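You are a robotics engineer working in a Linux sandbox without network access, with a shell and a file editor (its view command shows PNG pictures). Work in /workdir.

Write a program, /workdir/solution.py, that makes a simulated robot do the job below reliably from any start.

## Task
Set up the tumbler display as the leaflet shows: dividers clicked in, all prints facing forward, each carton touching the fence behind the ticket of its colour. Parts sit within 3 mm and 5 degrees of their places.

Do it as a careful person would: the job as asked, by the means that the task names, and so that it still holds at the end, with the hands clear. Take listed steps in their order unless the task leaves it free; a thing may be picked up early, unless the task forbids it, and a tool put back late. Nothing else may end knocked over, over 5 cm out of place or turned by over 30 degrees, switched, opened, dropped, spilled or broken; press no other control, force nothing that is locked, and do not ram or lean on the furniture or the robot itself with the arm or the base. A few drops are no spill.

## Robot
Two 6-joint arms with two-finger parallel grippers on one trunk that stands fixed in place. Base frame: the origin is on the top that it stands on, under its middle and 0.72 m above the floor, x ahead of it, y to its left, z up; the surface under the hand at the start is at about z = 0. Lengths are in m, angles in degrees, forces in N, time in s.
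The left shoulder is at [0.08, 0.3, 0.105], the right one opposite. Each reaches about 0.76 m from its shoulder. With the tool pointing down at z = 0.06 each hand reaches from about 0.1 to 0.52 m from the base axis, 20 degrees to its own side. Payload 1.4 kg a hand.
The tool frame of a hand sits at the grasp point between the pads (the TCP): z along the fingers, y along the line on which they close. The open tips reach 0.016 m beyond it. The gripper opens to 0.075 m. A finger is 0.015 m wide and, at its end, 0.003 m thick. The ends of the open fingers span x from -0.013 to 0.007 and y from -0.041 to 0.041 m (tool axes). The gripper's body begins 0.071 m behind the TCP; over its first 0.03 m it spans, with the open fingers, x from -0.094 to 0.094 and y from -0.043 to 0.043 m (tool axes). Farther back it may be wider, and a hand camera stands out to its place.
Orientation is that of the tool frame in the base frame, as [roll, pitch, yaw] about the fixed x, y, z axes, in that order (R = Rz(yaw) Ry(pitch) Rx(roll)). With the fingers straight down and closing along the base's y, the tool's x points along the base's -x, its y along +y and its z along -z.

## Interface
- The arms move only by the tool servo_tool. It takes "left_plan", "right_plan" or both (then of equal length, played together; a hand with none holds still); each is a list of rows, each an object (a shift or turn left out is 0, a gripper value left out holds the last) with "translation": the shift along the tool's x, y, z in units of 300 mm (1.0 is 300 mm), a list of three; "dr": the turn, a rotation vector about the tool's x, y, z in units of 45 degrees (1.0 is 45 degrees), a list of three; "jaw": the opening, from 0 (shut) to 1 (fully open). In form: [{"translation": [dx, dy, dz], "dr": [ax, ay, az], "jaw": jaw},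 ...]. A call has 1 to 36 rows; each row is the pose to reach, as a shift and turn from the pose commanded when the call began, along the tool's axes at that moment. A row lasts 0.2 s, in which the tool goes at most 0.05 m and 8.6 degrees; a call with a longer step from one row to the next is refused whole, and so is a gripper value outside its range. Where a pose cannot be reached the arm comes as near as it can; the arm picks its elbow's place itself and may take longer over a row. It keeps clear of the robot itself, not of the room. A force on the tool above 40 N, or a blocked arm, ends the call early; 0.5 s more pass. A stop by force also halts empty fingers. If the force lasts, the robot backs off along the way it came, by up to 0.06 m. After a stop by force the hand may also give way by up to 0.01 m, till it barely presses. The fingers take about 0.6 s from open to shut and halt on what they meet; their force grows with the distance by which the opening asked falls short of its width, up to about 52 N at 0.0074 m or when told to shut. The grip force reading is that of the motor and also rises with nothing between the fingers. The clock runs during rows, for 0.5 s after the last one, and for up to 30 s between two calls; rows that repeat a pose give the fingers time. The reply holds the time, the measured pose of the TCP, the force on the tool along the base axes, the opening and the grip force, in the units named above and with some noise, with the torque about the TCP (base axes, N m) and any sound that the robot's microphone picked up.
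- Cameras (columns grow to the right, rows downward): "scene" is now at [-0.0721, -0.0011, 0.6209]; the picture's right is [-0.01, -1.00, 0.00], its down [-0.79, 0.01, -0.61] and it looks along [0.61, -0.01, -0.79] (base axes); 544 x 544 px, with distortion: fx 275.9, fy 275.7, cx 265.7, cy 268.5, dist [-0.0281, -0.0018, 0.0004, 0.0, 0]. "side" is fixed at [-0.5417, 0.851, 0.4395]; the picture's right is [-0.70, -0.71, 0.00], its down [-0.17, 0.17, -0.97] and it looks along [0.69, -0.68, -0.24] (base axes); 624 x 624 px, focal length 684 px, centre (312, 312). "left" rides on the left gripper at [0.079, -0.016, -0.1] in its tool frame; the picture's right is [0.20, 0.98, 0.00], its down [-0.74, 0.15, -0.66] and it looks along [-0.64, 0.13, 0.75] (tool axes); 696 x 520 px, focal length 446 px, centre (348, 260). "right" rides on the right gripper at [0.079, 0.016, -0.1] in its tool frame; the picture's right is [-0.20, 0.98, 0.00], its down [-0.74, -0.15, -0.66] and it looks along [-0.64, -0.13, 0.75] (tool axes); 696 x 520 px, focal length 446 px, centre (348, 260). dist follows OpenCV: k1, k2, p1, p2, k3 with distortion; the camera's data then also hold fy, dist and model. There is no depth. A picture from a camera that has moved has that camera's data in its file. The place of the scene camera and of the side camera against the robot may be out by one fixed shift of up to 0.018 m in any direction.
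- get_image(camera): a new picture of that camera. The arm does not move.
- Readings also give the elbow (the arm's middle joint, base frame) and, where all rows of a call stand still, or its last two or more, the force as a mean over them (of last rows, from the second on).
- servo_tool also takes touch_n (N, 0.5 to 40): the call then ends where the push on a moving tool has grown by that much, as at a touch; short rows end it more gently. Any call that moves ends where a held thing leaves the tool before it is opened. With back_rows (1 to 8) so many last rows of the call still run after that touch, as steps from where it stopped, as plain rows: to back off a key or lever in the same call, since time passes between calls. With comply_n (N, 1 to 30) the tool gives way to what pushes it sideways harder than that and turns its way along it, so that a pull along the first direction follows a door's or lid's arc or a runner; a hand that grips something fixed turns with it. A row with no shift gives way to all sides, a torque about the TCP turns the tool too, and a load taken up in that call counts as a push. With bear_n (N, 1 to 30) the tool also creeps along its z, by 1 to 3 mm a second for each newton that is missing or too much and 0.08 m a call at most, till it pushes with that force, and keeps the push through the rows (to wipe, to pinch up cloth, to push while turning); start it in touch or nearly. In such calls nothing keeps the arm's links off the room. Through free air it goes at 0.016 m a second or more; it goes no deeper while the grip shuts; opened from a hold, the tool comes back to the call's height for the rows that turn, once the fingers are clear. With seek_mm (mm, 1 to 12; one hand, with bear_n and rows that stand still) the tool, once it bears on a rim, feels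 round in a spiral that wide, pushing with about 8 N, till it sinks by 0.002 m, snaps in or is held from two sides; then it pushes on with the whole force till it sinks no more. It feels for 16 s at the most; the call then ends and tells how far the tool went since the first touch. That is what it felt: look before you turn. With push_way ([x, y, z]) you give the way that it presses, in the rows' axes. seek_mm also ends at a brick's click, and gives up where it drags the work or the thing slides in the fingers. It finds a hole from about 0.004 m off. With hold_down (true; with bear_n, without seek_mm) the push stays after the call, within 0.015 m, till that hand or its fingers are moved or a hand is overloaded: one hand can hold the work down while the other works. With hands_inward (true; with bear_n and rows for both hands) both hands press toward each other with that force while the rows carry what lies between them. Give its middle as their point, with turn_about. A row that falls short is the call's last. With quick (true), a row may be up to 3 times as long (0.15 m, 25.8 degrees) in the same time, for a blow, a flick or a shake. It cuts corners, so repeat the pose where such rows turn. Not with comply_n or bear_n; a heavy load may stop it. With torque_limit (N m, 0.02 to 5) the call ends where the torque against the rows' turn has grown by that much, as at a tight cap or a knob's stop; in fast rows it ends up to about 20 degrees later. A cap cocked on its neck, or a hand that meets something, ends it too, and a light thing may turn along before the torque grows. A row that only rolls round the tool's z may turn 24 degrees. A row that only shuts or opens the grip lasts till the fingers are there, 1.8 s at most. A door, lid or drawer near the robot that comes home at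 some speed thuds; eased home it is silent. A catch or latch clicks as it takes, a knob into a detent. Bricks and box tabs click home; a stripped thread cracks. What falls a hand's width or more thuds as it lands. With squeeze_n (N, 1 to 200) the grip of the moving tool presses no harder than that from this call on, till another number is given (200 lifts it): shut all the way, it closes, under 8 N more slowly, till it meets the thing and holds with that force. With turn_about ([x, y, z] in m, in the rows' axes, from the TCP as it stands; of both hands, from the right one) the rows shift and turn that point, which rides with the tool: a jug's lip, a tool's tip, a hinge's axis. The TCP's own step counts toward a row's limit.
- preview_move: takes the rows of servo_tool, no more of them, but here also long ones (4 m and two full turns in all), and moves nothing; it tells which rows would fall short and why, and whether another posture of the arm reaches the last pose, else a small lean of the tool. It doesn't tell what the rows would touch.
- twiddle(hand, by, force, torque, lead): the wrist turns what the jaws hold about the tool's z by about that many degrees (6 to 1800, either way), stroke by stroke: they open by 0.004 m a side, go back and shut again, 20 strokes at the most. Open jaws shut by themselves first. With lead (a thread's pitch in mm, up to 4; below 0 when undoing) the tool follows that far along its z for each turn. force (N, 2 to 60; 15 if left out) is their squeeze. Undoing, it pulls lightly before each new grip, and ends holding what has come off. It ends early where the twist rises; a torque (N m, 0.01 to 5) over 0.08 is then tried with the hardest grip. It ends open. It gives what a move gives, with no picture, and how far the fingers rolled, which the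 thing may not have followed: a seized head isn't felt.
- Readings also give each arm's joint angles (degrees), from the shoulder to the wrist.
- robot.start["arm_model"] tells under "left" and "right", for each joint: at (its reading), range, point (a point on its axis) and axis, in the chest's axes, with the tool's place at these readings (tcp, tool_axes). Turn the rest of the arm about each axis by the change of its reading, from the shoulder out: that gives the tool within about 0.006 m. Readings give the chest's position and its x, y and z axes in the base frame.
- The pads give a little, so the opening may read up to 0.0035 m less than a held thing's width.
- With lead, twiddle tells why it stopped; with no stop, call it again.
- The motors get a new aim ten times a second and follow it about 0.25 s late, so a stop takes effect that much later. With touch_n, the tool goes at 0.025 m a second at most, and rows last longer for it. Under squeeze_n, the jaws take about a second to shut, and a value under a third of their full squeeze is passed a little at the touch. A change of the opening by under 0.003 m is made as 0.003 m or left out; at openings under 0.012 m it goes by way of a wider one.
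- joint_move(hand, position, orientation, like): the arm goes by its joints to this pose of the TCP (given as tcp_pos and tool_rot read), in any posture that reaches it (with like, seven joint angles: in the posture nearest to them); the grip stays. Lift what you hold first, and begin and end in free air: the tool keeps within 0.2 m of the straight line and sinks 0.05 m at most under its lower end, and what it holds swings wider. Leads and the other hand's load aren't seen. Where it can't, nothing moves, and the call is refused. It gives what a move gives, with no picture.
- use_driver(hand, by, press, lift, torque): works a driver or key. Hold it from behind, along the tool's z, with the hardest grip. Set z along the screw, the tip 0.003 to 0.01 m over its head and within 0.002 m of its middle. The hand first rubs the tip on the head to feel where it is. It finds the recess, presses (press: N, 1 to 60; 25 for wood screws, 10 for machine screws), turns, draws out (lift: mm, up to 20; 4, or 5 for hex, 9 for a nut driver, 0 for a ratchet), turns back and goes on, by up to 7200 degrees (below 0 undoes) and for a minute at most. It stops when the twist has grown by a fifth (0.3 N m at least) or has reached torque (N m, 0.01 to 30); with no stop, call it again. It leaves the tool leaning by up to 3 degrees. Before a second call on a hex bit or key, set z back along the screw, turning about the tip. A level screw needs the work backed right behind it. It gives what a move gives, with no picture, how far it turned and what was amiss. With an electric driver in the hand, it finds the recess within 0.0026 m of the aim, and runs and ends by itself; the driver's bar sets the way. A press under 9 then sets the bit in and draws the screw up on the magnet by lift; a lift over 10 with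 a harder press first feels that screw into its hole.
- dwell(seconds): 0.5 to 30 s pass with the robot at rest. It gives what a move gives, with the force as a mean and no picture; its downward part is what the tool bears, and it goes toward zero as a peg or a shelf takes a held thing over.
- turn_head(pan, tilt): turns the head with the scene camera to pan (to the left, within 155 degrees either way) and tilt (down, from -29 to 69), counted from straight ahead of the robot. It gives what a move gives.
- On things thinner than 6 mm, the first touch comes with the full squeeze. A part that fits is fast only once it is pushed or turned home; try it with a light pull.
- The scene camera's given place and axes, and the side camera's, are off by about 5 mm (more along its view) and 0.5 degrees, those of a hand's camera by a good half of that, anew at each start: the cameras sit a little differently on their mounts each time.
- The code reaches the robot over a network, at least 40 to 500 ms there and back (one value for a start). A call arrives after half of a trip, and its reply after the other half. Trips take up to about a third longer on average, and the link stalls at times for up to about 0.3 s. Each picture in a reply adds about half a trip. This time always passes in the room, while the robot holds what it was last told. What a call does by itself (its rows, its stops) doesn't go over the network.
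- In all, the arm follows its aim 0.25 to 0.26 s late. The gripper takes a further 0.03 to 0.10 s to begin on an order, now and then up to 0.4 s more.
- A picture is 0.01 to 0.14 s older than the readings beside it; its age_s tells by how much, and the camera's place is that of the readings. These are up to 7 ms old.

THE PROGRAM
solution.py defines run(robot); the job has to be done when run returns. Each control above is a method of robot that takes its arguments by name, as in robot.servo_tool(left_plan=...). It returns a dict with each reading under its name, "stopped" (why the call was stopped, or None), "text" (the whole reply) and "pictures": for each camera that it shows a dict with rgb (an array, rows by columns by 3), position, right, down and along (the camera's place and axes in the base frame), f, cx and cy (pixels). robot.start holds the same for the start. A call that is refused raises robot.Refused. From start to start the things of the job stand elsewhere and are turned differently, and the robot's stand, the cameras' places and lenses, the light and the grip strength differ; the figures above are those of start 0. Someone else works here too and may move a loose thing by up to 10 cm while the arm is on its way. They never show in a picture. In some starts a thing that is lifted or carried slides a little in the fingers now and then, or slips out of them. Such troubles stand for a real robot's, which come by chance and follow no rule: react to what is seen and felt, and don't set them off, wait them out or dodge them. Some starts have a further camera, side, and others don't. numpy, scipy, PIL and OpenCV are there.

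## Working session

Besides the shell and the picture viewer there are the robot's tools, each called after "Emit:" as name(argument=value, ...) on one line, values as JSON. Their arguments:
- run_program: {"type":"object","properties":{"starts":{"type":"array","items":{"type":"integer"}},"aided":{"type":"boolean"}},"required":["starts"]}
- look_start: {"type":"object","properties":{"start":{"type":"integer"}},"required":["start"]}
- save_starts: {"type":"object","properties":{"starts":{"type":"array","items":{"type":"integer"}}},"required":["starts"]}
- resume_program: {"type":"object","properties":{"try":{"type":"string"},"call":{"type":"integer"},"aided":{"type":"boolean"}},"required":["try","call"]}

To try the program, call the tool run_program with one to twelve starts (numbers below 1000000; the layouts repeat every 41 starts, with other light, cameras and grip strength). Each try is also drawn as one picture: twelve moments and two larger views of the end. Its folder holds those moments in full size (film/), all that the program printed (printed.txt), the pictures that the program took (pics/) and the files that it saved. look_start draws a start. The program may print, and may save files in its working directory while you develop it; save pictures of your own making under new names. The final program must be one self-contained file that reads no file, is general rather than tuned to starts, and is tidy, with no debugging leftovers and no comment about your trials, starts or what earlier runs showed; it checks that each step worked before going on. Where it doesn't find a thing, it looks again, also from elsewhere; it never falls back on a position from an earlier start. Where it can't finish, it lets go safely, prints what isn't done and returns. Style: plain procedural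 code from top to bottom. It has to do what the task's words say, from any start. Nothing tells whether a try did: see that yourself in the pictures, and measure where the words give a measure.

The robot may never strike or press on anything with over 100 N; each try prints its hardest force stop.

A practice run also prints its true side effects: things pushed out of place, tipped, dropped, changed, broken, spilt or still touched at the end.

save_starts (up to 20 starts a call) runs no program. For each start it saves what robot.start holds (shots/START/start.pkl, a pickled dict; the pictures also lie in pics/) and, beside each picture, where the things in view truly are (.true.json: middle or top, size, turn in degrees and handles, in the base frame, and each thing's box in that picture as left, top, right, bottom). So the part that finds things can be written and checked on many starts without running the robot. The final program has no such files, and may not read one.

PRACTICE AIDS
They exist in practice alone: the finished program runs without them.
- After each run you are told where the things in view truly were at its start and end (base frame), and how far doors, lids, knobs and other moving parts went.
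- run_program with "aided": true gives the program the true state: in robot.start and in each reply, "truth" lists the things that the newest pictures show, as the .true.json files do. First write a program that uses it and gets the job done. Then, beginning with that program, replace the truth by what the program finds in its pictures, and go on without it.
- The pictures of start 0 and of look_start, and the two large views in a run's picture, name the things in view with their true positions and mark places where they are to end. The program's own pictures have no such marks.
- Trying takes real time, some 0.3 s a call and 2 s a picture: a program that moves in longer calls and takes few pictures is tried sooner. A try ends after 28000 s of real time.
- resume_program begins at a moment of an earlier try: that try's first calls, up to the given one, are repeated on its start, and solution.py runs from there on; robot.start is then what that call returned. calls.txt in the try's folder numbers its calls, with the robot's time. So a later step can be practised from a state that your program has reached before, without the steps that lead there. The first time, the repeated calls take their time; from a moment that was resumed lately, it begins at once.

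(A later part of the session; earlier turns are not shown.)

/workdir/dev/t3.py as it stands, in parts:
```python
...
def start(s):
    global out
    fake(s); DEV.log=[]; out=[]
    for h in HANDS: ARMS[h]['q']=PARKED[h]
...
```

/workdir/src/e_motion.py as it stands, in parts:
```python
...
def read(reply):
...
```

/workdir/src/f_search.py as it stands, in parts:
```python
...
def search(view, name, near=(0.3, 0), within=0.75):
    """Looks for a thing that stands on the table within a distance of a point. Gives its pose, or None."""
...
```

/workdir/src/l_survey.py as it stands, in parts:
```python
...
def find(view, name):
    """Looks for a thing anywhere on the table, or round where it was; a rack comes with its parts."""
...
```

```bash
cd /workdir; grep -n 'def sent' -A12 dev/dbg.py; python3 - <<'E'
import pickle,numpy as np
L=pickle.load(open('/workdir/runs/031_start265/log.pkl','rb'))
for j in (73,74,75,222,223):
    print(j, L[j][6]['text'][:900]); print()
E
```

```text
73 time: 275.4
left_tcp_pos: [0.2828, 0.3978, 0.5269]
left_tool_rot: [17.7, 87.0, 39.6]
left_contact_force: [-0.1, 0.0, -0.1]
left_moment: [-0.02, -0.01, 0.01]
left_gripper_width: 0.0749
left_gripper_force: 0.0
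left_joint angles: [-27.1, -30.1, 0.0, 70.7, 46.5, 84.8, -0.7]
left_elbow: [-0.04, 0.249, 0.3329]
right_tcp_pos: [0.2783, -0.2935, 0.0425]
right_tool_rot: [-171.9, 13.6, -154.5]
right_contact_force: [10.0, 2.8, 0.1]
right_moment: [-0.19, -0.38, -1.49]
right_gripper_width: 0.0243
right_gripper_force: 50.1
right_joint angles: [7.9, -14.6, 0.0, 135.9, 43.2, 93.7, -17.1]
right_elbow: [0.0139, -0.3059, 0.361]
right hand out of reach, approached as far as the arm can: row 2 (row 2: the arm would meet the robot's body; short by 0.005 m and 0.0 degrees)
right joints allow a turn about the tool's z of: [0.0, -90.0]
chest position: [-0.0001, 0.0002, 0.105]
chest axes: [[1.0, 0.0, 0.0], [0.0, 1

74 time: 278.0
left_tcp_pos: [0.2828, 0.3978, 0.5269]
left_tool_rot: [17.7, 87.0, 39.6]
left_contact_force: [0.5, 0.3, -0.3]
left_moment: [0.02, 0.0, -0.02]
left_gripper_width: 0.0749
left_gripper_force: 0.1
left_joint angles: [-27.1, -30.1, 0.0, 70.7, 46.5, 84.8, -0.7]
left_elbow: [-0.04, 0.249, 0.3329]
right_tcp_pos: [0.2783, -0.2935, 0.0425]
right_tool_rot: [-171.9, 13.6, -154.5]
right_contact_force: [10.8, 3.5, -2.3]
right_moment: [-0.24, -0.33, -1.55]
right_gripper_width: 0.0243
right_gripper_force: 50.0
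right_joint angles: [7.9, -14.6, 0.0, 135.9, 43.2, 93.7, -17.1]
right_elbow: [0.0139, -0.3059, 0.361]
right hand out of reach, approached as far as the arm can: row 2 (row 2: the arm would meet the robot's body; short by 0.002 m and 6.0 degrees)
right joints allow a turn about the tool's z of: [0.0, -90.0]
chest position: [-0.0001, 0.0002, 0.105]
chest axes: [[1.0, 0.0, 0.0], [0.0, 1.0

75 time: 279.5
left_tcp_pos: [0.2828, 0.3978, 0.5269]
left_tool_rot: [17.7, 87.0, 39.6]
left_contact_force: [-0.4, 0.3, 0.5]
left_mean force: [-0.13, 0.16, 0.01]
left_moment: [-0.01, 0.03, 0.01]
left_gripper_width: 0.0749
left_gripper_force: 0.1
left_joint angles: [-27.1, -30.1, 0.0, 70.7, 46.5, 84.8, -0.7]
left_elbow: [-0.04, 0.249, 0.3329]
right_tcp_pos: [0.2478, -0.2927, 0.0394]
right_tool_rot: [-175.2, 7.2, -149.6]
right_contact_force: [5.5, 2.9, 2.2]
right_mean force: [6.48, 2.19, 1.61]
right_moment: [-0.09, -0.1, -0.65]
right_gripper_width: 0.0319
right_gripper_force: 15.4
right_joint angles: [8.7, -14.9, 0.0, 136.6, 49.9, 91.8, -21.5]
right_elbow: [0.013, -0.3071, 0.36]
right joints allow a turn about the tool's z of: [0.0, -90.0]
chest position: [-0.0001, 0.0002, 0.105]
chest axes: [[1.0, 0.0, 0.0], [0.0, 1.0, 0.0], [0.0, 0.0, 1.0]]
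head pan, tilt: [-20.1, 60.2]

222 time: 620.9
left_tcp_pos: [0.2835, 0.394, 0.5225]
left_tool_rot: [8.2, 87.1, 30.0]
left_contact_force: [-0.1, -1.1, -0.5]
left_moment: [-0.01, 0.0, 0.0]
left_gripper_width: 0.0749
left_gripper_force: 0.0
left_joint angles: [-24.8, -31.1, 0.0, 72.5, 45.8, 87.1, -0.3]
left_elbow: [-0.0459, 0.2512, 0.331]
right_tcp_pos: [0.2426, -0.3332, 0.1729]
right_tool_rot: [-178.3, 30.5, 109.0]
right_contact_force: [3.7, -7.9, 9.6]
right_moment: [0.28, 0.16, 1.56]
right_gripper_width: 0.0061
right_gripper_force: 50.5
right_joint angles: [4.1, -22.4, 0.0, 111.7, 83.9, 119.9, 73.7]
right_elbow: [-0.0199, -0.3059, 0.3491]
right hand out of reach, approached as far as the arm can: row 11 (row 11: joint 4 at its end (1 is at the shoulder); short by 0.004 m and 2.0 degrees)
right joints allow a turn about the tool's z of: [0.0, -160.0]
chest position: [-0.0001, 0.0002, 0.105]
chest axes: [[1.0, 0.0, 0.0001],

223 time: 623.9
left_tcp_pos: [0.2835, 0.394, 0.5225]
left_tool_rot: [8.2, 87.1, 30.1]
left_contact_force: [0.7, -0.2, 0.1]
left_moment: [0.01, 0.0, -0.02]
left_gripper_width: 0.0749
left_gripper_force: 0.0
left_joint angles: [-24.8, -31.1, 0.0, 72.5, 45.8, 87.1, -0.3]
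left_elbow: [-0.0459, 0.2512, 0.331]
right_tcp_pos: [0.2382, -0.3419, 0.1643]
right_tool_rot: [178.5, 24.2, 112.8]
right_contact_force: [0.9, -1.5, 9.6]
right_moment: [-0.68, 0.06, 0.86]
right_gripper_width: 0.0038
right_gripper_force: 49.5
right_joint angles: [-6.2, -26.3, 0.0, 115.3, 77.4, 110.2, 58.2]
right_elbow: [-0.0362, -0.289, 0.3419]
right joints allow a turn about the tool's z of: [50.0, -210.0]
chest position: [-0.0001, 0.0002, 0.105]
chest axes: [[1.0, 0.0, 0.0001], [0.0, 1.0, -0.0001], [-0.0001, 0.0001, 1.0]]
head pan, tilt: [-20.1, 60.2]
```

```bash
cd /workdir; python3 - <<'E'
import pickle,numpy as np,glob,re
for n in (0,1,5):
    s=pickle.load(open(f'shots/{n}/start.pkl','rb'))
    print([ (j['range']) for j in s['arm_model']['right']['joints']] if 'joints' in s['arm_model']['right'] else s['arm_model']['right'].keys())
for r in sorted(glob.glob('runs/0[23][0-9]_start*/log.pkl')):
    try: L=pickle.load(open(r,'rb'))
    except Exception as e: continue
    for j,m in enumerate(L):
        t=m[6]['text']
        if 'out of reach' in t:
            x=[x for x in t.splitlines() if 'out of reach' in x][0]
            k=int(re.search(r'row (\d+)',x).group(1))
            print(r[5:17],j,m[1][0],k,len(m[2])-1,np.round(np.degrees(m[2][k]),1),x[x.find('(row'):][8:90])
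E
```

```text
dict_keys(['at', 'range', 'point', 'axis', 'slides', 'tcp', 'tool_axes'])
dict_keys(['at', 'range', 'point', 'axis', 'slides', 'tcp', 'tool_axes'])
dict_keys(['at', 'range', 'point', 'axis', 'slides', 'tcp', 'tool_axes'])
023_start8/l 200 r 4 5 [68.7 51.  42.3 70.5 29.9 18.5] the arm would meet the other arm; short by 0.007 m and 0.0 degrees)
025_start44/ 187 r 8 8 [ 31.7  14.2  64.6  89.5 -20.2 -72. ] joint 4 at its end (1 is at the shoulder); short by 0.009 m and 1.0 degrees)
025_start56/ 48 r 22 25 [ 45.8 -31.7 145.5  38.6  14.9   5.9]  the arm would meet the robot's body; short by 0.004 m and 1.0 degrees)
025_start56/ 49 r 1 24 [ 45.1 -30.8 144.7  37.   14.7   5.5] the arm would meet the robot's body; short by 0.003 m and 1.0 degrees)
025_start56/ 50 r 2 21 [ 43.9 -29.6 144.1  37.1  13.3   4.8] the arm would meet the robot's body; short by 0.004 m and 2.0 degrees)
025_start56/ 51 r 2 23 [ 44.3 -29.9 144.5  37.2  13.8   5. ] the arm would meet the robot's body; short by 0.005 m and 2.0 degrees)
025_start56/ 52 r 1 28 [ 45.  -30.7 144.8  36.7  14.6   5.3] the arm would meet the robot's body; short by 0.004 m and 1.0 degrees)
025_start56/ 53 r 1 34 [ 45.1 -30.8 144.9  36.7  14.7   5.4] the arm would meet the robot's body; short by 0.004 m and 1.0 degrees)
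025_start56/ 54 r 2 36 [ 44.8 -30.5 144.9  37.1  14.5   5.3] the arm would meet the robot's body; short by 0.006 m and 2.0 degrees)
025_start56/ 55 r 1 36 [ 45.  -30.8 144.9  36.7  14.6   5.3] the arm would meet the robot's body; short by 0.004 m and 1.0 degrees)
025_start56/ 66 r 2 7 [ 35.4 -18.6 141.2  45.8   3.1   0.4] the arm would meet the robot's body; short by 0.005 m and 1.0 degrees)
025_start56/ 67 r 1 27 [ 3.500e+01 -2.000e+01  1.379e+02  4.140e+01  2.500e+00  1.000e-01] the arm would meet the robot's body; short by 0.003 m and 1.0 degrees)
025_start56/ 68 r 1 33 [ 3.500e+01 -2.000e+01  1.379e+02  4.140e+01  2.500e+00  1.000e-01] the arm would meet the robot's body; short by 0.003 m and 1.0 degrees)
025_start56/ 69 r 2 36 [ 3.500e+01 -1.980e+01  1.381e+02  4.170e+01  2.500e+00  1.000e-01] the arm would meet the robot's body; short by 0.006 m and 1.0 degrees)
025_start56/ 70 r 1 29 [ 3.500e+01 -1.990e+01  1.381e+02  4.170e+01  2.500e+00  1.000e-01] the arm would meet the robot's body; short by 0.006 m and 1.0 degrees)
025_start56/ 88 r 6 6 [ 35.1 -12.3 140.   49.    2.9  -0.2] the arm would meet the robot's body; short by 0.004 m and 1.0 degrees)
025_start56/ 89 r 1 16 [ 34.1 -14.8 135.2  44.9   1.3  -1.1] the arm would meet the robot's body; short by 0.005 m and 1.0 degrees)
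025_start56/ 91 r 1 8 [ 33.7 -15.1 135.4  45.    1.6  -1.3] the arm would meet the robot's body; short by 0.008 m and 1.0 degrees)
026_start205 59 r 18 22 [ 55.3 -38.1 159.7  13.5  17.3   7. ]  the arm would meet the robot's body; short by 0.003 m and 1.0 degrees)
026_start206 134 l 2 6 [-69.4  48.5  49.5  64.4 -17.8 -53.8] the arm would meet the other arm; short by 0.01 m and 0.0 degrees)
026_start206 248 r 2 2 [70.6 27.1 89.1 59.1 17.  -5.8] the arm would meet the other arm; short by 0.005 m and 2.0 degrees)
026_start206 250 r 4 12 [71.2 28.1 88.4 59.7 20.3 -4.5] the arm would meet the other arm; short by 0.004 m and 3.0 degrees)
026_start206 251 r 2 4 [71.1 28.  88.5 59.7 19.9 -4.6] the arm would meet the other arm; short by 0.004 m and 3.0 degrees)
026_start206 252 r 3 5 [71.  28.1 88.4 59.7 20.4 -4.6] the arm would meet the other arm; short by 0.005 m and 3.0 degrees)
026_start206 253 r 2 6 [70.7 27.9 88.6 59.6 19.1 -5. ] the arm would meet the other arm; short by 0.003 m and 2.0 degrees)
026_start206 254 r 2 7 [70.6 27.8 88.6 59.6 18.8 -5.2] the arm would meet the other arm; short by 0.004 m and 2.0 degrees)
026_start206 255 r 2 9 [70.5 27.8 88.7 59.6 18.6 -5.3] the arm would meet the other arm; short by 0.004 m and 1.0 degrees)
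026_start206 257 r 3 10 [70.3 27.1 87.7 61.1 18.6 -5.3] the arm would meet the other arm; short by 0.003 m and 0.0 degrees)
026_start206 258 r 1 5 [70.2 27.3 88.1 61.  18.5 -5.1] the arm would meet the other arm; short by 0.004 m and 1.0 degrees)
026_start206 259 r 8 17 [69.9 28.3 88.  59.4 21.4 -5.6] the arm would meet the other arm; short by 0.003 m and 1.0 degrees)
026_start206 261 r 1 8 [70.2 27.7 87.5 61.1 20.6 -5. ] the arm would meet the other arm; short by 0.004 m and 0.0 degrees)
026_start206 262 r 1 3 [70.2 27.5 88.2 59.9 20.8 -5.4] the arm would meet the other arm; short by 0.003 m and 1.0 degrees)
026_start206 263 r 2 13 [70.1 28.1 88.1 59.7 20.9 -5.4] the arm would meet the other arm; short by 0.004 m and 1.0 degrees)
026_start206 265 r 1 8 [70.2 27.8 87.4 61.1 20.6 -5. ] the arm would meet the other arm; short by 0.004 m and 0.0 degrees)
026_start206 266 r 2 3 [70.2 28.  88.1 59.4 21.5 -5.5] the arm would meet the other arm; short by 0.005 m and 2.0 degrees)
026_start206 268 r 1 3 [70.5 27.6 87.4 61.3 20.4 -4.7] the arm would meet the other arm; short by 0.006 m and 0.0 degrees)
026_start206 269 l 1 15 [ -6.8 -48.2 137.6  40.5  38.6  59.6] the arm would meet the other arm; short by 0.014 m and 3.0 degrees)
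026_start207 83 r 1 3 [ 42.1  -4.5 128.5  48.   -2.7 -23.4] the arm can't take that pose from this posture; short by 0.0 m and 3.0 degrees)
026_start207 308 r 7 9 [-16.5 -19.7 100.3  89.5  20.9  65.6] joint 4 at its end (1 is at the shoulder); short by 0.008 m and 0.0 degrees)
026_start209 244 r 10 27 [ 82.   23.8  95.7  69.3  11.2 -90.9]  the arm would meet the other arm; short by 0.005 m and 1.0 degrees)
027_start205 381 r 20 25 [ 41.6  51.5  16.   61.3 -31.8 -31. ]  the arm is stretched; short by 0.011 m and 1.0 degrees)
027_start205 385 r 4 26 [ 41.6  48.6  16.1  59.2 -30.2 -29.1] the arm can't take that pose from this posture; short by 0.031 m and 3.0 degrees)
027_start205 388 r 21 27 [ 46.2  49.6  16.   62.6 -25.8 -29.6]  the arm can't take that pose from this posture; short by 0.038 m and 6.0 degrees)
027_start205 392 r 1 36 [ 46.9  52.8  18.8  62.4 -30.5 -32.6] the arm can't take that pose from this posture; short by 0.012 m and 2.0 degrees)
027_start205 396 r 14 26 [ 29.   22.6  25.9  56.7 -36.7 -32. ]  the arm can't take that pose from this posture; short by 0.01 m and 1.0 degrees)
027_start205 397 r 3 11 [ 35.4  38.9  16.   63.6 -33.8 -32.7] the arm can't take that pose from this posture; short by 0.01 m and 1.0 degrees)
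027_start205 408 r 4 23 [ 42.6  47.2  20.1  57.9 -28.3 -30.6] the arm can't take that pose from this posture; short by 0.012 m and 1.0 degrees)
027_start205 411 r 4 27 [ 43.9  43.7  20.9  58.  -27.3 -27.4] the arm can't take that pose from this posture; short by 0.04 m and 4.0 degrees)
027_start205 413 r 5 25 [ 39.4  42.1  21.9  54.2 -32.8 -28. ] the arm can't take that pose from this posture; short by 0.045 m and 4.0 degrees)
027_start205 416 r 4 21 [ 41.4  46.5  23.7  51.7 -34.8 -34.3] the arm is stretched; short by 0.023 m and 3.0 degrees)
027_start205 417 r 6 24 [ 41.8  36.2  21.8  46.2 -35.1 -36.4] the arm is stretched; short by 0.012 m and 1.0 degrees)
027_start205 420 r 16 26 [ 38.   37.5  19.6  43.2 -19.6 -29.5]  the arm is stretched; short by 0.021 m and 3.0 degrees)
027_start205 421 r 4 11 [ 41.3  46.7  16.   51.3 -25.7 -30.6] the arm is stretched; short by 0.009 m and 2.0 degrees)
027_start205 423 r 3 24 [ 43.9  50.9  16.8  54.6 -31.4 -30.3] the arm is stretched; short by 0.01 m and 1.0 degrees)
027_start205 426 r 14 26 [ 27.9  21.7  22.5  64.2 -35.1 -32.2]  the arm can't take that pose from this posture; short by 0.01 m and 1.0 degrees)
027_start205 427 r 5 12 [ 37.9  43.8  16.   63.9 -33.9 -31.6] the arm can't take that pose from this posture; short by 0.041 m and 4.0 degrees)
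027_start205 428 r 3 8 [ 42.   51.5  16.   62.5 -33.8 -31.2] the arm can't take that pose from this posture; short by 0.011 m and 1.0 degrees)
027_start205 431 r 4 23 [ 41.8  48.   21.9  47.6 -34.7 -25.6] the arm is stretched; short by 0.025 m and 3.0 degrees)
027_start205 432 r 10 21 [ 43.8  33.   22.8  78.2 -28.7 -42. ]  the arm can't take that pose from this posture; short by 0.01 m and 1.0 degrees)
027_start205 436 r 17 28 [ 30.3  28.7  22.3  51.  -42.8 -24.7]  the arm is stretched; short by 0.043 m and 4.0 degrees)
027_start205 437 r 11 12 [ 45.3  57.6  16.   61.9 -33.9 -30.4]  the arm is stretched; short by 0.011 m and 2.0 degrees)
027_start205 438 r 5 24 [ 39.8  44.6  20.3  37.2 -29.4 -26.4] the arm is stretched; short by 0.022 m and 3.0 degrees)
027_start205 441 r 22 29 [ 43.8  44.4  16.   53.1 -30.  -34.2]  the arm is stretched; short by 0.021 m and 3.0 degrees)
027_start205 442 r 4 8 [ 45.1  54.5  16.   59.6 -32.7 -31.8] the arm is stretched; short by 0.028 m and 5.0 degrees)
027_start205 444 r 4 23 [ 42.2  45.   20.3  54.6 -32.5 -28.8] the arm can't take that pose from this posture; short by 0.042 m and 4.0 degrees)
027_start205 445 r 6 23 [ 36.   36.3  24.4  56.1 -34.9 -21.7] the arm can't take that pose from this posture; short by 0.011 m and 1.0 degrees)
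028_start207 110 r 4 4 [  5.6 -10.5 137.2  60.1   4.4 -22.9] the arm would meet the robot's body; short by 0.006 m and 2.0 degrees)
028_start212 620 r 1 3 [76.9 40.4 69.6 80.1 24.  55.3] the arm can't take that pose from this posture; short by 0.0 m and 4.0 degrees)
029_start247 25 r 1 3 [ 28.4  29.4  87.9  61.2  -0.3 -15.7] the arm can't take that pose from this posture; short by 0.0 m and 3.0 degrees)
031_start265 28 r 1 5 [ -4.4 -12.8 136.9  56.6   1.9   3.1] the arm would meet the robot's body; short by 0.003 m and 2.0 degrees)
031_start265 73 r 2 3 [  8.2 -15.7 139.1  58.6   1.7 -26.2] the arm would meet the robot's body; short by 0.005 m and 0.0 degrees)
031_start265 74 r 2 13 [  7.  -11.2 133.5  45.1   3.9 -13. ] the arm would meet the robot's body; short by 0.002 m and 6.0 degrees)
031_start265 76 r 1 9 [  8.1 -14.7 136.   45.1   3.2 -18.2] the arm would meet the robot's body; short by 0.008 m and 2.0 degrees)
031_start265 222 r 11 11 [  5.2 -22.7 114.1  88.5  22.2  85. ]  joint 4 at its end (1 is at the shoulder); short by 0.004 m and 2.0 degrees)
031_start265 225 r 7 12 [ -4.4 -24.5 111.4  86.   14.6  65.1] joint 4 at its end (1 is at the shoulder); short by 0.005 m and 0.0 degrees)
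031_start265 598 r 2 36 [27.  31.5 94.6 88.3  2.6  0.3] joint 4 at its end (1 is at the shoulder); short by 0.003 m and 0.0 degrees)
031_start265 607 r 19 36 [ 51.7  42.7  19.2  72.3 -24.1 119.3]  joint 6 at its end (1 is at the shoulder); short by 0.012 m and 2.0 degrees)
031_start265 608 r 2 26 [ 52.3  45.2  17.   74.3 -23.5 118.1] the arm would meet the other arm; short by 0.005 m and 1.0 degrees)
031_start265 609 r 1 25 [ 52.1  45.7  16.   75.2 -23.9 117.8] the arm would meet the other arm; short by 0.012 m and 2.0 degrees)
031_start265 610 r 1 36 [ 52.   45.9  15.9  75.3 -24.  117.8] the arm would meet the other arm; short by 0.012 m and 2.0 degrees)
031_start265 629 r 1 6 [-25.7   7.8   8.3  88.9   2.2   1.1] joint 3, 4 at its end (1 is at the shoulder); short by 0.032 m and 7.0 degrees)
```

```bash
cd /workdir; python3 - <<'E'
import pickle,numpy as np,glob,re
for n in (0,1,5):
    s=pickle.load(open(f'shots/{n}/start.pkl','rb'))
    print(s['arm_model']['right']['range'])
mx=[]
for r in sorted(glob.glob('runs/03[0-9]_start*/log.pkl')):
    L=pickle.load(open(r,'rb'))
    a=[(np.degrees(m[2][1:,3].max()), m[6][m[1]+'_joint angles'][4]) for m in L if 'out of reach' not in m[6]['text']]
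    print(r,np.round(max(a),1), sum(x[0]>87 for x in a))
E
cat src/d_belief.py
```

```text
[[-148.0, 173.0], [-88.0, 118.0], [0.0, 0.0], [2.0, 175.0], [-88.0, 88.0], [2.0, 178.0], [-118.0, 118.0]]
[[-148.0, 173.0], [-88.0, 118.0], [0.0, 0.0], [2.0, 175.0], [-88.0, 88.0], [2.0, 178.0], [-118.0, 118.0]]
[[-148.0, 173.0], [-88.0, 118.0], [0.0, 0.0], [2.0, 175.0], [-88.0, 88.0], [2.0, 178.0], [-118.0, 118.0]]
runs/030_start254/log.pkl [84.9 47.9] 0
runs/030_start256/log.pkl [84.9 47.9] 0
runs/031_start258/log.pkl [85.4 84.9] 0
runs/031_start259/log.pkl [87.1 86.6] 1
runs/031_start260/log.pkl [86.1 86.5] 0
runs/031_start263/log.pkl [87.  86.6] 1
runs/031_start264/log.pkl [87.9 86.8] 5
runs/031_start265/log.pkl [89.2 88.9] 104
# ---------------------------------------------------------------- what is known of the room
# A Kalman filter holds the errors of the arms' joints and the poses of the cameras and the things.
# Each thing rides on another ('on'): on the table (None), a rack, the deck or a hand.

THINGS = {}
ARMS = {}
WORLD = {'robot': None, 'errors': np.zeros((0, 0)), 'unknown': [], 'stuck': []}
JOINT_ERRORS = np.array([0.8, 0.7, 1.2, 1.6, 1.4, 2.6]) * DEG
JOINT_DRIFT = np.array([0.2, 0.2, 0.25, 0.35, 0.35, 0.35]) * DEG
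TOOL_DRIFT = 3.5 * MM
# Usual doubts, in mm along and degrees about the three axes.
IN_HAND = (1.0, 0.3, 1.0, 0.3, 1.0, 0.3)
SLID = (8, 0.3, 10, 0.5, 7, 0.5)
ON_TABLE = (2, 2, 0, 0, 0, 1.5)
IN_SLOT = (0.5, 0.5, 0.5, 2.5, 0.5, 0.3)
# Mass (kg) and its middle for the links, by the frame that they ride in; how far each joint bends for a N m.
MASSES = {1: (1.5, (0, 0, 0.13)), 2: (1.0, (-0.02, 0, 0.13)), 3: (0.45, (-0.04, 0, 0.04)), 5: (0.9, (0, 0, 0.05))}
FLEX = np.array([0.05, 0.06, 0.2, 0.3, 0.5, 0.5]) * DEG


def new_slot():
    WORLD['errors'] = np.pad(WORLD['errors'], (0, 6))
    return slice(len(WORLD['errors']) - 6, len(WORLD['errors']))


def doubt(name, sizes):
    """Adds to the uncertainty of a thing: mm along and degrees about its own axes."""
    slot = THINGS[name]['slot']
    WORLD['errors'][slot, slot] += np.diag((np.array(sizes) * np.repeat([MM, DEG], 3)) ** 2)


def set_thing(name, on, at, sizes, **more):
    """Puts a thing at a pose on another, with this uncertainty."""
    if name not in THINGS:
        THINGS[name] = {'slot': new_slot(), 'shape': None, 'kind': None}
    THINGS[name].update(on=on, at=at, **more)
    WORLD['errors'][THINGS[name]['slot']] = WORLD['errors'][:, THINGS[name]['slot']] = 0
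    doubt(name, sizes)


def displace(name, v, sizes):
    """Allows for a thing having been moved by about v, along and about its own axes."""
    THINGS[name]['at'] = THINGS[name]['at'] @ nudge(v)
    doubt(name, sizes)


def sag(hand, q):
    """How far the joints bend, unseen by their motors, under the arm's weight."""
    frames, J = joint_frames(hand, q), jacobian(hand, q)
    torque = np.zeros(np.shape(q))
    for k, (mass, middle) in MASSES.items():
        lever = carry(frames[k], np.array([middle])) - frames[6][..., None, :3, 3]
        rise = J[..., 2, :] + J[..., 3, :] * lever[..., 1] - J[..., 4, :] * lever[..., 0]
        torque -= 9.81 * mass * rise * (np.arange(6) <= k)
    return FLEX * torque


def true_angles(hand):
    return ARMS[hand]['q'] + ARMS[hand]['bias'] + sag(hand, ARMS[hand]['q'])


def motor_angles(hand, q):
    return q - ARMS[hand]['bias'] - sag(hand, q)


def pose_of(name):
    if name is None:
        return np.eye(4)
    if name in HANDS:
        return fk(name, true_angles(name))
    return pose_of(THINGS[name]['on']) @ THINGS[name]['at']


def outward(T):
    """Turns small shifts and turns in the frame T into those of the outer frame."""
    R = T[:3, :3]
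    return np.block([[R, np.cross(T[:3, 3], R.T).T], [np.zeros((3, 3)), R]])


def errors_of(name):
    """How each error in the filter shifts and turns a thing, in the base frame."""
    if name is None:
        return np.zeros((6, len(WORLD['errors'])))
    if name in HANDS:
        A = errors_of(None)
        A[:, ARMS[name]['slot']] = outward(shift(*pose_of(name)[:3, 3])) @ jacobian(name, true_angles(name))
        return A
    A = errors_of(THINGS[name]['on'])
    A[:, THINGS[name]['slot']] = outward(pose_of(name))
    return A


def boxes_of(names):
    return [box(pose_of(name), *part) for name in names if THINGS[name]['shape']
            for part in THINGS[name]['shape']['blocks']]


def riders_of(name):
    return [part for part, thing in THINGS.items() if thing['on'] == name and thing['kind']]


def slid(name, sizes):
    """Allows for a held part having moved between the pads, by mm and degrees along the tool's axes."""
    A, slot = outward(inv(THINGS[name]['at'])), THINGS[name]['slot']
    WORLD['errors'][slot, slot] += A @ np.diag((np.array(sizes) * np.repeat([MM, DEG], 3)) ** 2) @ A.T


def locate(view, name, widely=True):
    """Looks for a thing in a view, near where it should be, and learns from it. Tells whether it is there.
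    A held part counts as having slid if it fits clearly better that way."""
    camera, here = view['camera'], pose_of(name)
    T = inv(pose_of(camera)) @ here
    A = outward(inv(here)) @ (errors_of(name) - errors_of(camera))
    boxes = [(to_box @ here, half) for to_box, half in boxes_of(THINGS)]
    model = joined([(THINGS[name]['shape'], np.eye(4))]
                   + [(THINGS[part]['shape'], THINGS[part]['at']) for part in riders_of(name) if name != 'deck'])
    fits = []
    for sliding in (False, True):
        P = WORLD['errors'].copy()
        spread = np.linalg.cholesky(A @ P @ A.T + np.diag(np.repeat([0.05 * MM, 0.03 * DEG], 3) ** 2))
        z, info, share, seen = fit(view, model, T, spread, boxes) if widely else refine(view, model, T, spread, np.zeros(6), boxes)
        fits.append((share - (0.003 + 0.35 / (seen + 8)) * z @ z - sliding * (0.04 + 7 / (seen + 1)), P, spread, z, info, share, seen))
        if sliding or THINGS[name]['on'] not in HANDS or not THINGS[name]['kind'] or fits[0][0] > 0.88:
            break
        slid(name, SLID)
    _, P, spread, z, info, share, seen = max(fits, key=lambda f: f[0])
    found = (share - 0.45) * seen ** 0.5 >= 1.6 and seen >= 18 and z @ z < 40
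    WORLD['errors'] = fits[0][1]
    DEV.located(view, name + '~' * (P is not fits[0][1]), model, T, T @ nudge(spread @ z), boxes, share, seen, z, found)  #D
    if found:
        gain = P @ A.T @ inv(spread).T
        for _ in range(2):
            left = twist(inv(T) @ (T @ nudge(spread @ z))) - twist(inv(T) @ inv(pose_of(camera)) @ pose_of(name))
            change = gain @ np.linalg.solve(spread, left)
            for thing in THINGS.values():
                thing['at'] = thing['at'] @ nudge(change[thing['slot']])
            for arm in ARMS.values():
                arm['bias'] = arm['bias'] + change[arm['slot']]
        WORLD['errors'] = P - gain @ (np.eye(6) - inv(info)) @ gain.T
    return found


def take_view(eye):
    """A picture from the scene camera or from a hand's. The joints' errors drift as an arm moves."""
    view = make_view(WORLD['robot'].get_image(camera=eye)['pictures'][eye])
    view['camera'], view['bare'] = eye + ' camera', view['free'].copy()
    if eye in HANDS:
        ARMS[eye]['q'] = angles_near(eye, view['T'] @ inv(camera_mount(eye)), ARMS[eye]['q'])
        mask_fingers(view, THINGS[view['camera']]['at'], ARMS[eye]['width'])
    else:
        THINGS['head']['at'] = view['T']
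    for hand, arm in ARMS.items():
        moved = norm(arm['q'] - arm['seen']) / DEG
        J = jacobian(hand, arm['q'])
        spread = np.c_[np.diag(JOINT_DRIFT), np.linalg.solve(J.T @ J + 1e-4 * np.eye(6), J[:3].T) * TOOL_DRIFT * min(1, moved / 30)]
        WORLD['errors'][arm['slot'], arm['slot']] += spread @ spread.T * (0.15 * (moved > 0.2) + min(1, moved / 30))
        arm['seen'] = arm['q']
        if hand != eye:
            centres, radii = arm_balls(hand, true_angles(hand), hand_balls(hand, arm['width']))
            mask_balls(view, carry(inv(pose_of(view['camera'])), centres), radii)
    return view
```

```bash
cd /workdir; grep -n 'def check' -A22 dev/dbg.py; for r in 258 259 260 263 264; do echo == $r; python3 - $r <<'E'
import sys,re
L=open(f'/workdir/runs/031_start{sys.argv[1]}/out.txt').read().splitlines()
on=False
last=''
for i,l in enumerate(L):
    if l.startswith('PLAN') : on='carton' in l; 
    if l.startswith('PLAN') and on: print(i,l[:90])
    if on and l.startswith('  offset'): last=l[:60]+' || '+L[i+1][:70]
    if on and l.startswith('  pushed'): print('   last',last); print('  ',l[:60],'||',L[i+1][:70]); first=True
    if on and l.startswith('  seat') and 'carton' in l and first: print('  ',l[:70],'||',L[i+1][:70]); first=False
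E
done
```

```text
== 258
1009 PLAN yellow carton -66 0.8491165360593389 right [0.0 0.0 103.3 | -170.4 0.0 57.9]
   last   offset [-0.4 7.2 5.4 | -2.5 -1.2 0.4] sd [1.0 0.5 1.3 | 0. ||   TRUE yellow carton in deck [-69.5 -13.2 88.0] believed [-67.7 -12.5 
     pushed [1.8 -0.9 10.3 | 0.5 0.2 -0.5] ||   TRUE yellow carton in deck [-69.5 -13.2 88.0] believed [-64.0 -24.0 
     seat yellow carton [1.4 0.5 -0.1 | -0.2 -0.1 -0.5] ||   TRUE yellow carton in deck [-65.0 -22.0 81.0] believed [-64.7 -21.8 
1096 PLAN pink carton 0 0.8565051020408163 right [0.0 0.0 103.3 | -170.4 0.0 57.9]
   last   offset [-2.3 5.8 7.3 | -2.4 0.0 0.3] sd [0.4 0.4 0.3 | 0.2 ||   TRUE pink carton in deck [-3.0 -15.8 88.0] believed [-2.2 -14.0 87.7
     pushed [1.7 -0.3 0.2 | -0.0 0.1 0.0] ||   TRUE pink carton in deck [-3.0 -15.8 88.0] believed [1.8 -22.8 80.7]
     seat pink carton [2.2 0.6 0.3 | -0.1 -0.1 -0.2] ||   TRUE pink carton in deck [2.1 -22.8 81.0] believed [2.1 -21.8 80.8] 
1177 PLAN blue carton 66 0.7771237699259655 left [0.0 0.0 104.0 | 0.0 150.0 0.0]
   last   offset [0.1 7.5 8.1 | -2.3 -0.1 -0.1] sd [0.9 0.9 0.6 | 0. ||   TRUE blue carton in deck [65.9 -14.0 89.0] believed [66.0 -12.5 88.5
     pushed [0.0 -1.0 0.7 | 0.3 -0.1 0.0] ||   TRUE blue carton in deck [65.9 -14.0 89.0] believed [65.9 -23.9 81.2
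     seat blue carton [-1.4 -0.2 0.3 | -0.3 -0.1 0.4] ||   TRUE blue carton in deck [64.1 -22.9 81.0] believed [64.5 -22.4 80.8
== 259
477 PLAN yellow carton -66 0.9483418367346939 left [0.0 0.0 104.7 | -114.9 114.9 22.9]
   last   offset [-0.7 6.3 6.6 | -2.7 0.1 0.0] sd [0.4 0.3 0.3 | 0.2 ||   TRUE yellow carton in deck [-68.4 -14.7 85.0] believed [-66.6 -13.2 
     pushed [0.0 -1.4 2.7 | -2.6 -0.1 -0.2] ||   TRUE yellow carton in deck [-68.4 -14.7 85.0] believed [-66.1 -21.1 
     seat yellow carton [1.3 0.3 0.2 | -1.0 -0.1 0.1] ||   TRUE yellow carton in deck [-65.0 -23.0 81.0] believed [-64.9 -21.2 
570 PLAN pink carton 0 0.7744329494710878 right [0.0 0.0 104.0 | -173.9 0.0 46.6]
   last   offset [0.2 7.5 7.5 | -2.3 0.2 0.1] sd [0.3 0.3 0.3 | 0.2  ||   TRUE pink carton in deck [0.9 -12.7 88.0] believed [0.5 -12.5 87.9] 
     pushed [-1.2 -2.4 0.8 | 0.7 0.1 0.1] ||   TRUE pink carton in deck [0.9 -12.7 88.0] believed [-1.1 -25.6 81.3]
     seat pink carton [-0.8 -0.0 0.4 | -0.3 -0.1 -0.2] ||   TRUE pink carton in deck [0.2 -22.7 81.0] believed [-0.9 -22.2 80.9]
647 PLAN blue carton 66 0.9081632653061225 right [0.0 0.0 104.0 | -173.9 0.0 46.6]
   last   offset [-0.1 9.3 8.0 | -2.3 0.2 -0.2] sd [0.3 0.3 0.2 | 0. ||   TRUE blue carton in deck [66.1 -12.4 88.0] believed [66.1 -10.6 88.4
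     pushed [0.6 -0.4 0.5 | 0.2 -0.2 -0.1] ||   TRUE blue carton in deck [66.1 -12.4 88.0] believed [66.4 -23.1 81.0
     seat blue carton [-0.1 -0.4 0.4 | -0.5 0.0 -0.1] ||   TRUE blue carton in deck [66.9 -23.7 81.0] believed [66.0 -22.3 80.9
== 260
479 PLAN yellow carton -66 0.6023437014898633 right [0.0 0.0 104.0 | 0.0 150.0 0.0]
   last   offset [-0.6 7.0 7.6 | -2.7 -0.1 -0.3] sd [0.5 1.2 1.9 | 0 ||   TRUE yellow carton in deck [-67.1 -10.8 88.0] believed [-66.7 -12.6 
     pushed [0.1 -2.4 -0.6 | 0.4 0.1 0.0] ||   TRUE yellow carton in deck [-67.1 -10.8 88.0] believed [-65.8 -25.3 
     seat yellow carton [-1.8 -1.1 -0.1 | 0.1 -0.2 0.3] ||   TRUE yellow carton in deck [-67.0 -23.0 81.0] believed [-68.1 -23.7 
555 PLAN pink carton 0 0.7360147360132522 right [0.0 0.0 103.3 | 0.0 142.5 0.0]
   last   offset [-1.0 8.2 6.4 | -2.0 0.1 -0.3] sd [1.3 0.9 1.3 | 0. ||   TRUE pink carton in deck [-2.2 -10.5 86.0] believed [-0.8 -12.2 86.9
     pushed [0.0 -2.1 0.9 | 0.4 -0.2 -0.2] ||   TRUE pink carton in deck [-2.2 -10.5 86.0] believed [-0.2 -25.0 81.4
     seat pink carton [-4.5 -0.9 0.0 | 0.0 0.6 -0.4] ||   TRUE pink carton in deck [-3.1 -22.9 81.0] believed [-3.9 -23.4 80.5
636 PLAN blue carton 66 0.7119779990945836 right [0.0 0.0 104.0 | 0.0 150.0 0.0]
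   last   offset [-0.9 8.0 8.0 | -2.4 0.1 -0.1] sd [0.9 1.4 2.8 | 0. ||   TRUE blue carton in deck [64.5 -8.9 93.0] believed [65.3 -12.0 88.5]
     pushed [-0.8 -3.9 -4.2 | 0.3 0.1 0.2] ||   TRUE blue carton in deck [64.5 -8.9 93.0] believed [65.3 -26.6 76.3]
     seat blue carton [-2.9 0.1 0.1 | 0.3 0.1 0.3] ||   TRUE blue carton in deck [63.0 -23.4 81.0] believed [63.2 -22.7 80.6
== 263
632 PLAN yellow carton -66 0.8058741804743185 right [0.0 0.0 104.0 | -173.9 0.0 46.6]
   last   offset [-1.8 6.4 9.8 | -2.6 0.2 -0.1] sd [0.5 0.3 0.3 | 0. ||   TRUE yellow carton in deck [-69.0 -14.4 90.0] believed [-67.6 -13.2 
     pushed [0.1 -1.1 0.9 | 0.4 0.1 0.1] ||   TRUE yellow carton in deck [-69.0 -14.4 90.0] believed [-65.8 -24.0 
     seat yellow carton [-0.5 1.8 0.1 | -0.7 0.1 0.5] ||   TRUE yellow carton in deck [-65.9 -21.9 81.0] believed [-66.4 -20.0 
708 PLAN pink carton 0 0.79654642440571 right [0.0 0.0 104.0 | -173.9 0.0 46.6]
   last   offset [0.4 5.9 6.4 | -2.3 -0.1 0.0] sd [0.5 0.2 0.3 | 0.2 ||   TRUE pink carton in deck [-1.3 -15.8 87.0] believed [0.3 -14.0 86.9]
     pushed [0.0 -0.7 0.9 | 0.4 0.0 0.0] ||   TRUE pink carton in deck [-1.3 -15.8 87.0] believed [0.1 -23.6 81.4]
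     seat pink carton [-2.6 0.1 0.1 | -0.5 0.2 0.0] ||   TRUE pink carton in deck [-0.4 -23.3 81.0] believed [-2.3 -21.9 80.6
897 PLAN blue carton 66 0.7842335052978539 right [0.0 0.0 104.0 | 0.0 150.0 0.0]
   last   offset [0.5 10.3 8.9 | -2.0 -0.2 -0.0] sd [2.2 2.1 3.2 | 0 ||   TRUE blue carton in deck [64.4 -7.7 94.0] believed [66.3 -10.0 89.4]
     pushed [-0.4 -3.4 -4.6 | 0.3 -0.1 0.0] ||   TRUE blue carton in deck [64.4 -7.7 94.0] believed [65.5 -26.2 75.9]
     seat blue carton [-2.8 -0.8 -0.1 | -0.1 0.1 0.1] ||   TRUE blue carton in deck [63.9 -23.2 81.0] believed [63.3 -23.2 80.4
1004 PLAN pink carton 0 0.8565051020408163 right [0.0 0.0 103.3 | 0.0 142.5 0.0]
   last   offset [-1.2 2.0 3.8 | 0.1 0.1 -4.6] sd [4.6 0.8 3.1 | 0.6 ||   TRUE pink carton in deck [-0.6 -19.6 84.0] believed [-1.1 -20.5 84.3
     pushed [-0.4 -2.0 0.4 | 0.8 0.2 -0.1] ||   TRUE pink carton in deck [-0.6 -19.6 84.0] believed [-0.2 -25.3 80.9
     seat pink carton [-2.4 -1.7 0.1 | -0.2 0.2 -0.1] ||   TRUE pink carton in deck [-0.9 -22.8 81.0] believed [-2.2 -24.1 80.6
1093 PLAN yellow carton -66 0.6606428256475505 right [0.0 0.0 104.0 | 0.0 150.0 0.0]
   last   offset [0.4 10.5 4.1 | 0.0 0.7 -3.9] sd [1.2 1.3 0.5 | 0.3 ||   TRUE yellow carton in deck [-66.2 -11.2 84.0] believed [-64.9 -12.1 
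     pushed [-0.7 -2.1 1.7 | 0.5 0.1 0.0] ||   TRUE yellow carton in deck [-66.2 -11.2 84.0] believed [-66.6 -25.1 
     seat yellow carton [-0.9 -0.2 0.0 | 0.0 -0.0 0.1] ||   TRUE yellow carton in deck [-67.6 -22.8 81.0] believed [-66.9 -22.7 
== 264
507 PLAN yellow carton -66 0.8011258737807225 right [0.0 0.0 104.7 | -176.5 0.0 35.1]
   last   offset [-1.2 7.9 7.7 | -2.6 -0.1 -0.2] sd [0.4 0.3 0.3 | 0 ||   TRUE yellow carton in deck [-66.4 -11.9 88.0] believed [-67.3 -11.8 
     pushed [-0.6 -2.1 0.3 | 0.2 -0.0 -0.0] ||   TRUE yellow carton in deck [-66.4 -11.9 88.0] believed [-66.6 -24.8 
     seat yellow carton [-2.0 2.0 0.1 | 0.3 0.2 -0.7] ||   TRUE yellow carton in deck [-67.4 -21.8 81.0] believed [-67.8 -20.9 
568 PLAN pink carton 0 0.501849898441771 right [0.0 0.0 104.7 | -0.0 -157.5 -0.0]
   last   offset [-0.9 10.5 6.7 | -1.9 -0.1 0.3] sd [0.7 1.0 0.6 | 0 ||   TRUE pink carton in deck [-1.5 -9.1 87.0] believed [-1.1 -9.9 87.2] 
     pushed [0.6 -1.7 0.2 | 0.0 -0.1 -0.1] ||   TRUE pink carton in deck [-1.5 -9.1 87.0] believed [0.4 -24.3 80.7] 
     seat pink carton [-1.5 -0.2 0.2 | -0.2 0.2 -0.2] ||   TRUE pink carton in deck [-0.5 -22.5 81.0] believed [-1.3 -22.5 80.7
645 PLAN blue carton 66 0.6000606049172043 left [0.0 0.0 104.7 | -176.5 0.0 35.1]
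   last   offset [0.8 8.7 4.6 | -2.9 0.2 0.0] sd [0.6 0.3 0.3 | 0.2  ||   TRUE blue carton in deck [68.1 -10.4 86.0] believed [67.1 -10.6 85.0
     pushed [0.2 -3.3 -0.7 | 0.1 0.2 -0.1] ||   TRUE blue carton in deck [68.1 -10.4 86.0] believed [66.5 -25.9 79.8
     seat blue carton [1.1 0.0 -0.0 | -0.2 0.2 -0.2] ||   TRUE blue carton in deck [68.6 -22.9 81.0] believed [67.4 -22.3 80.5
```

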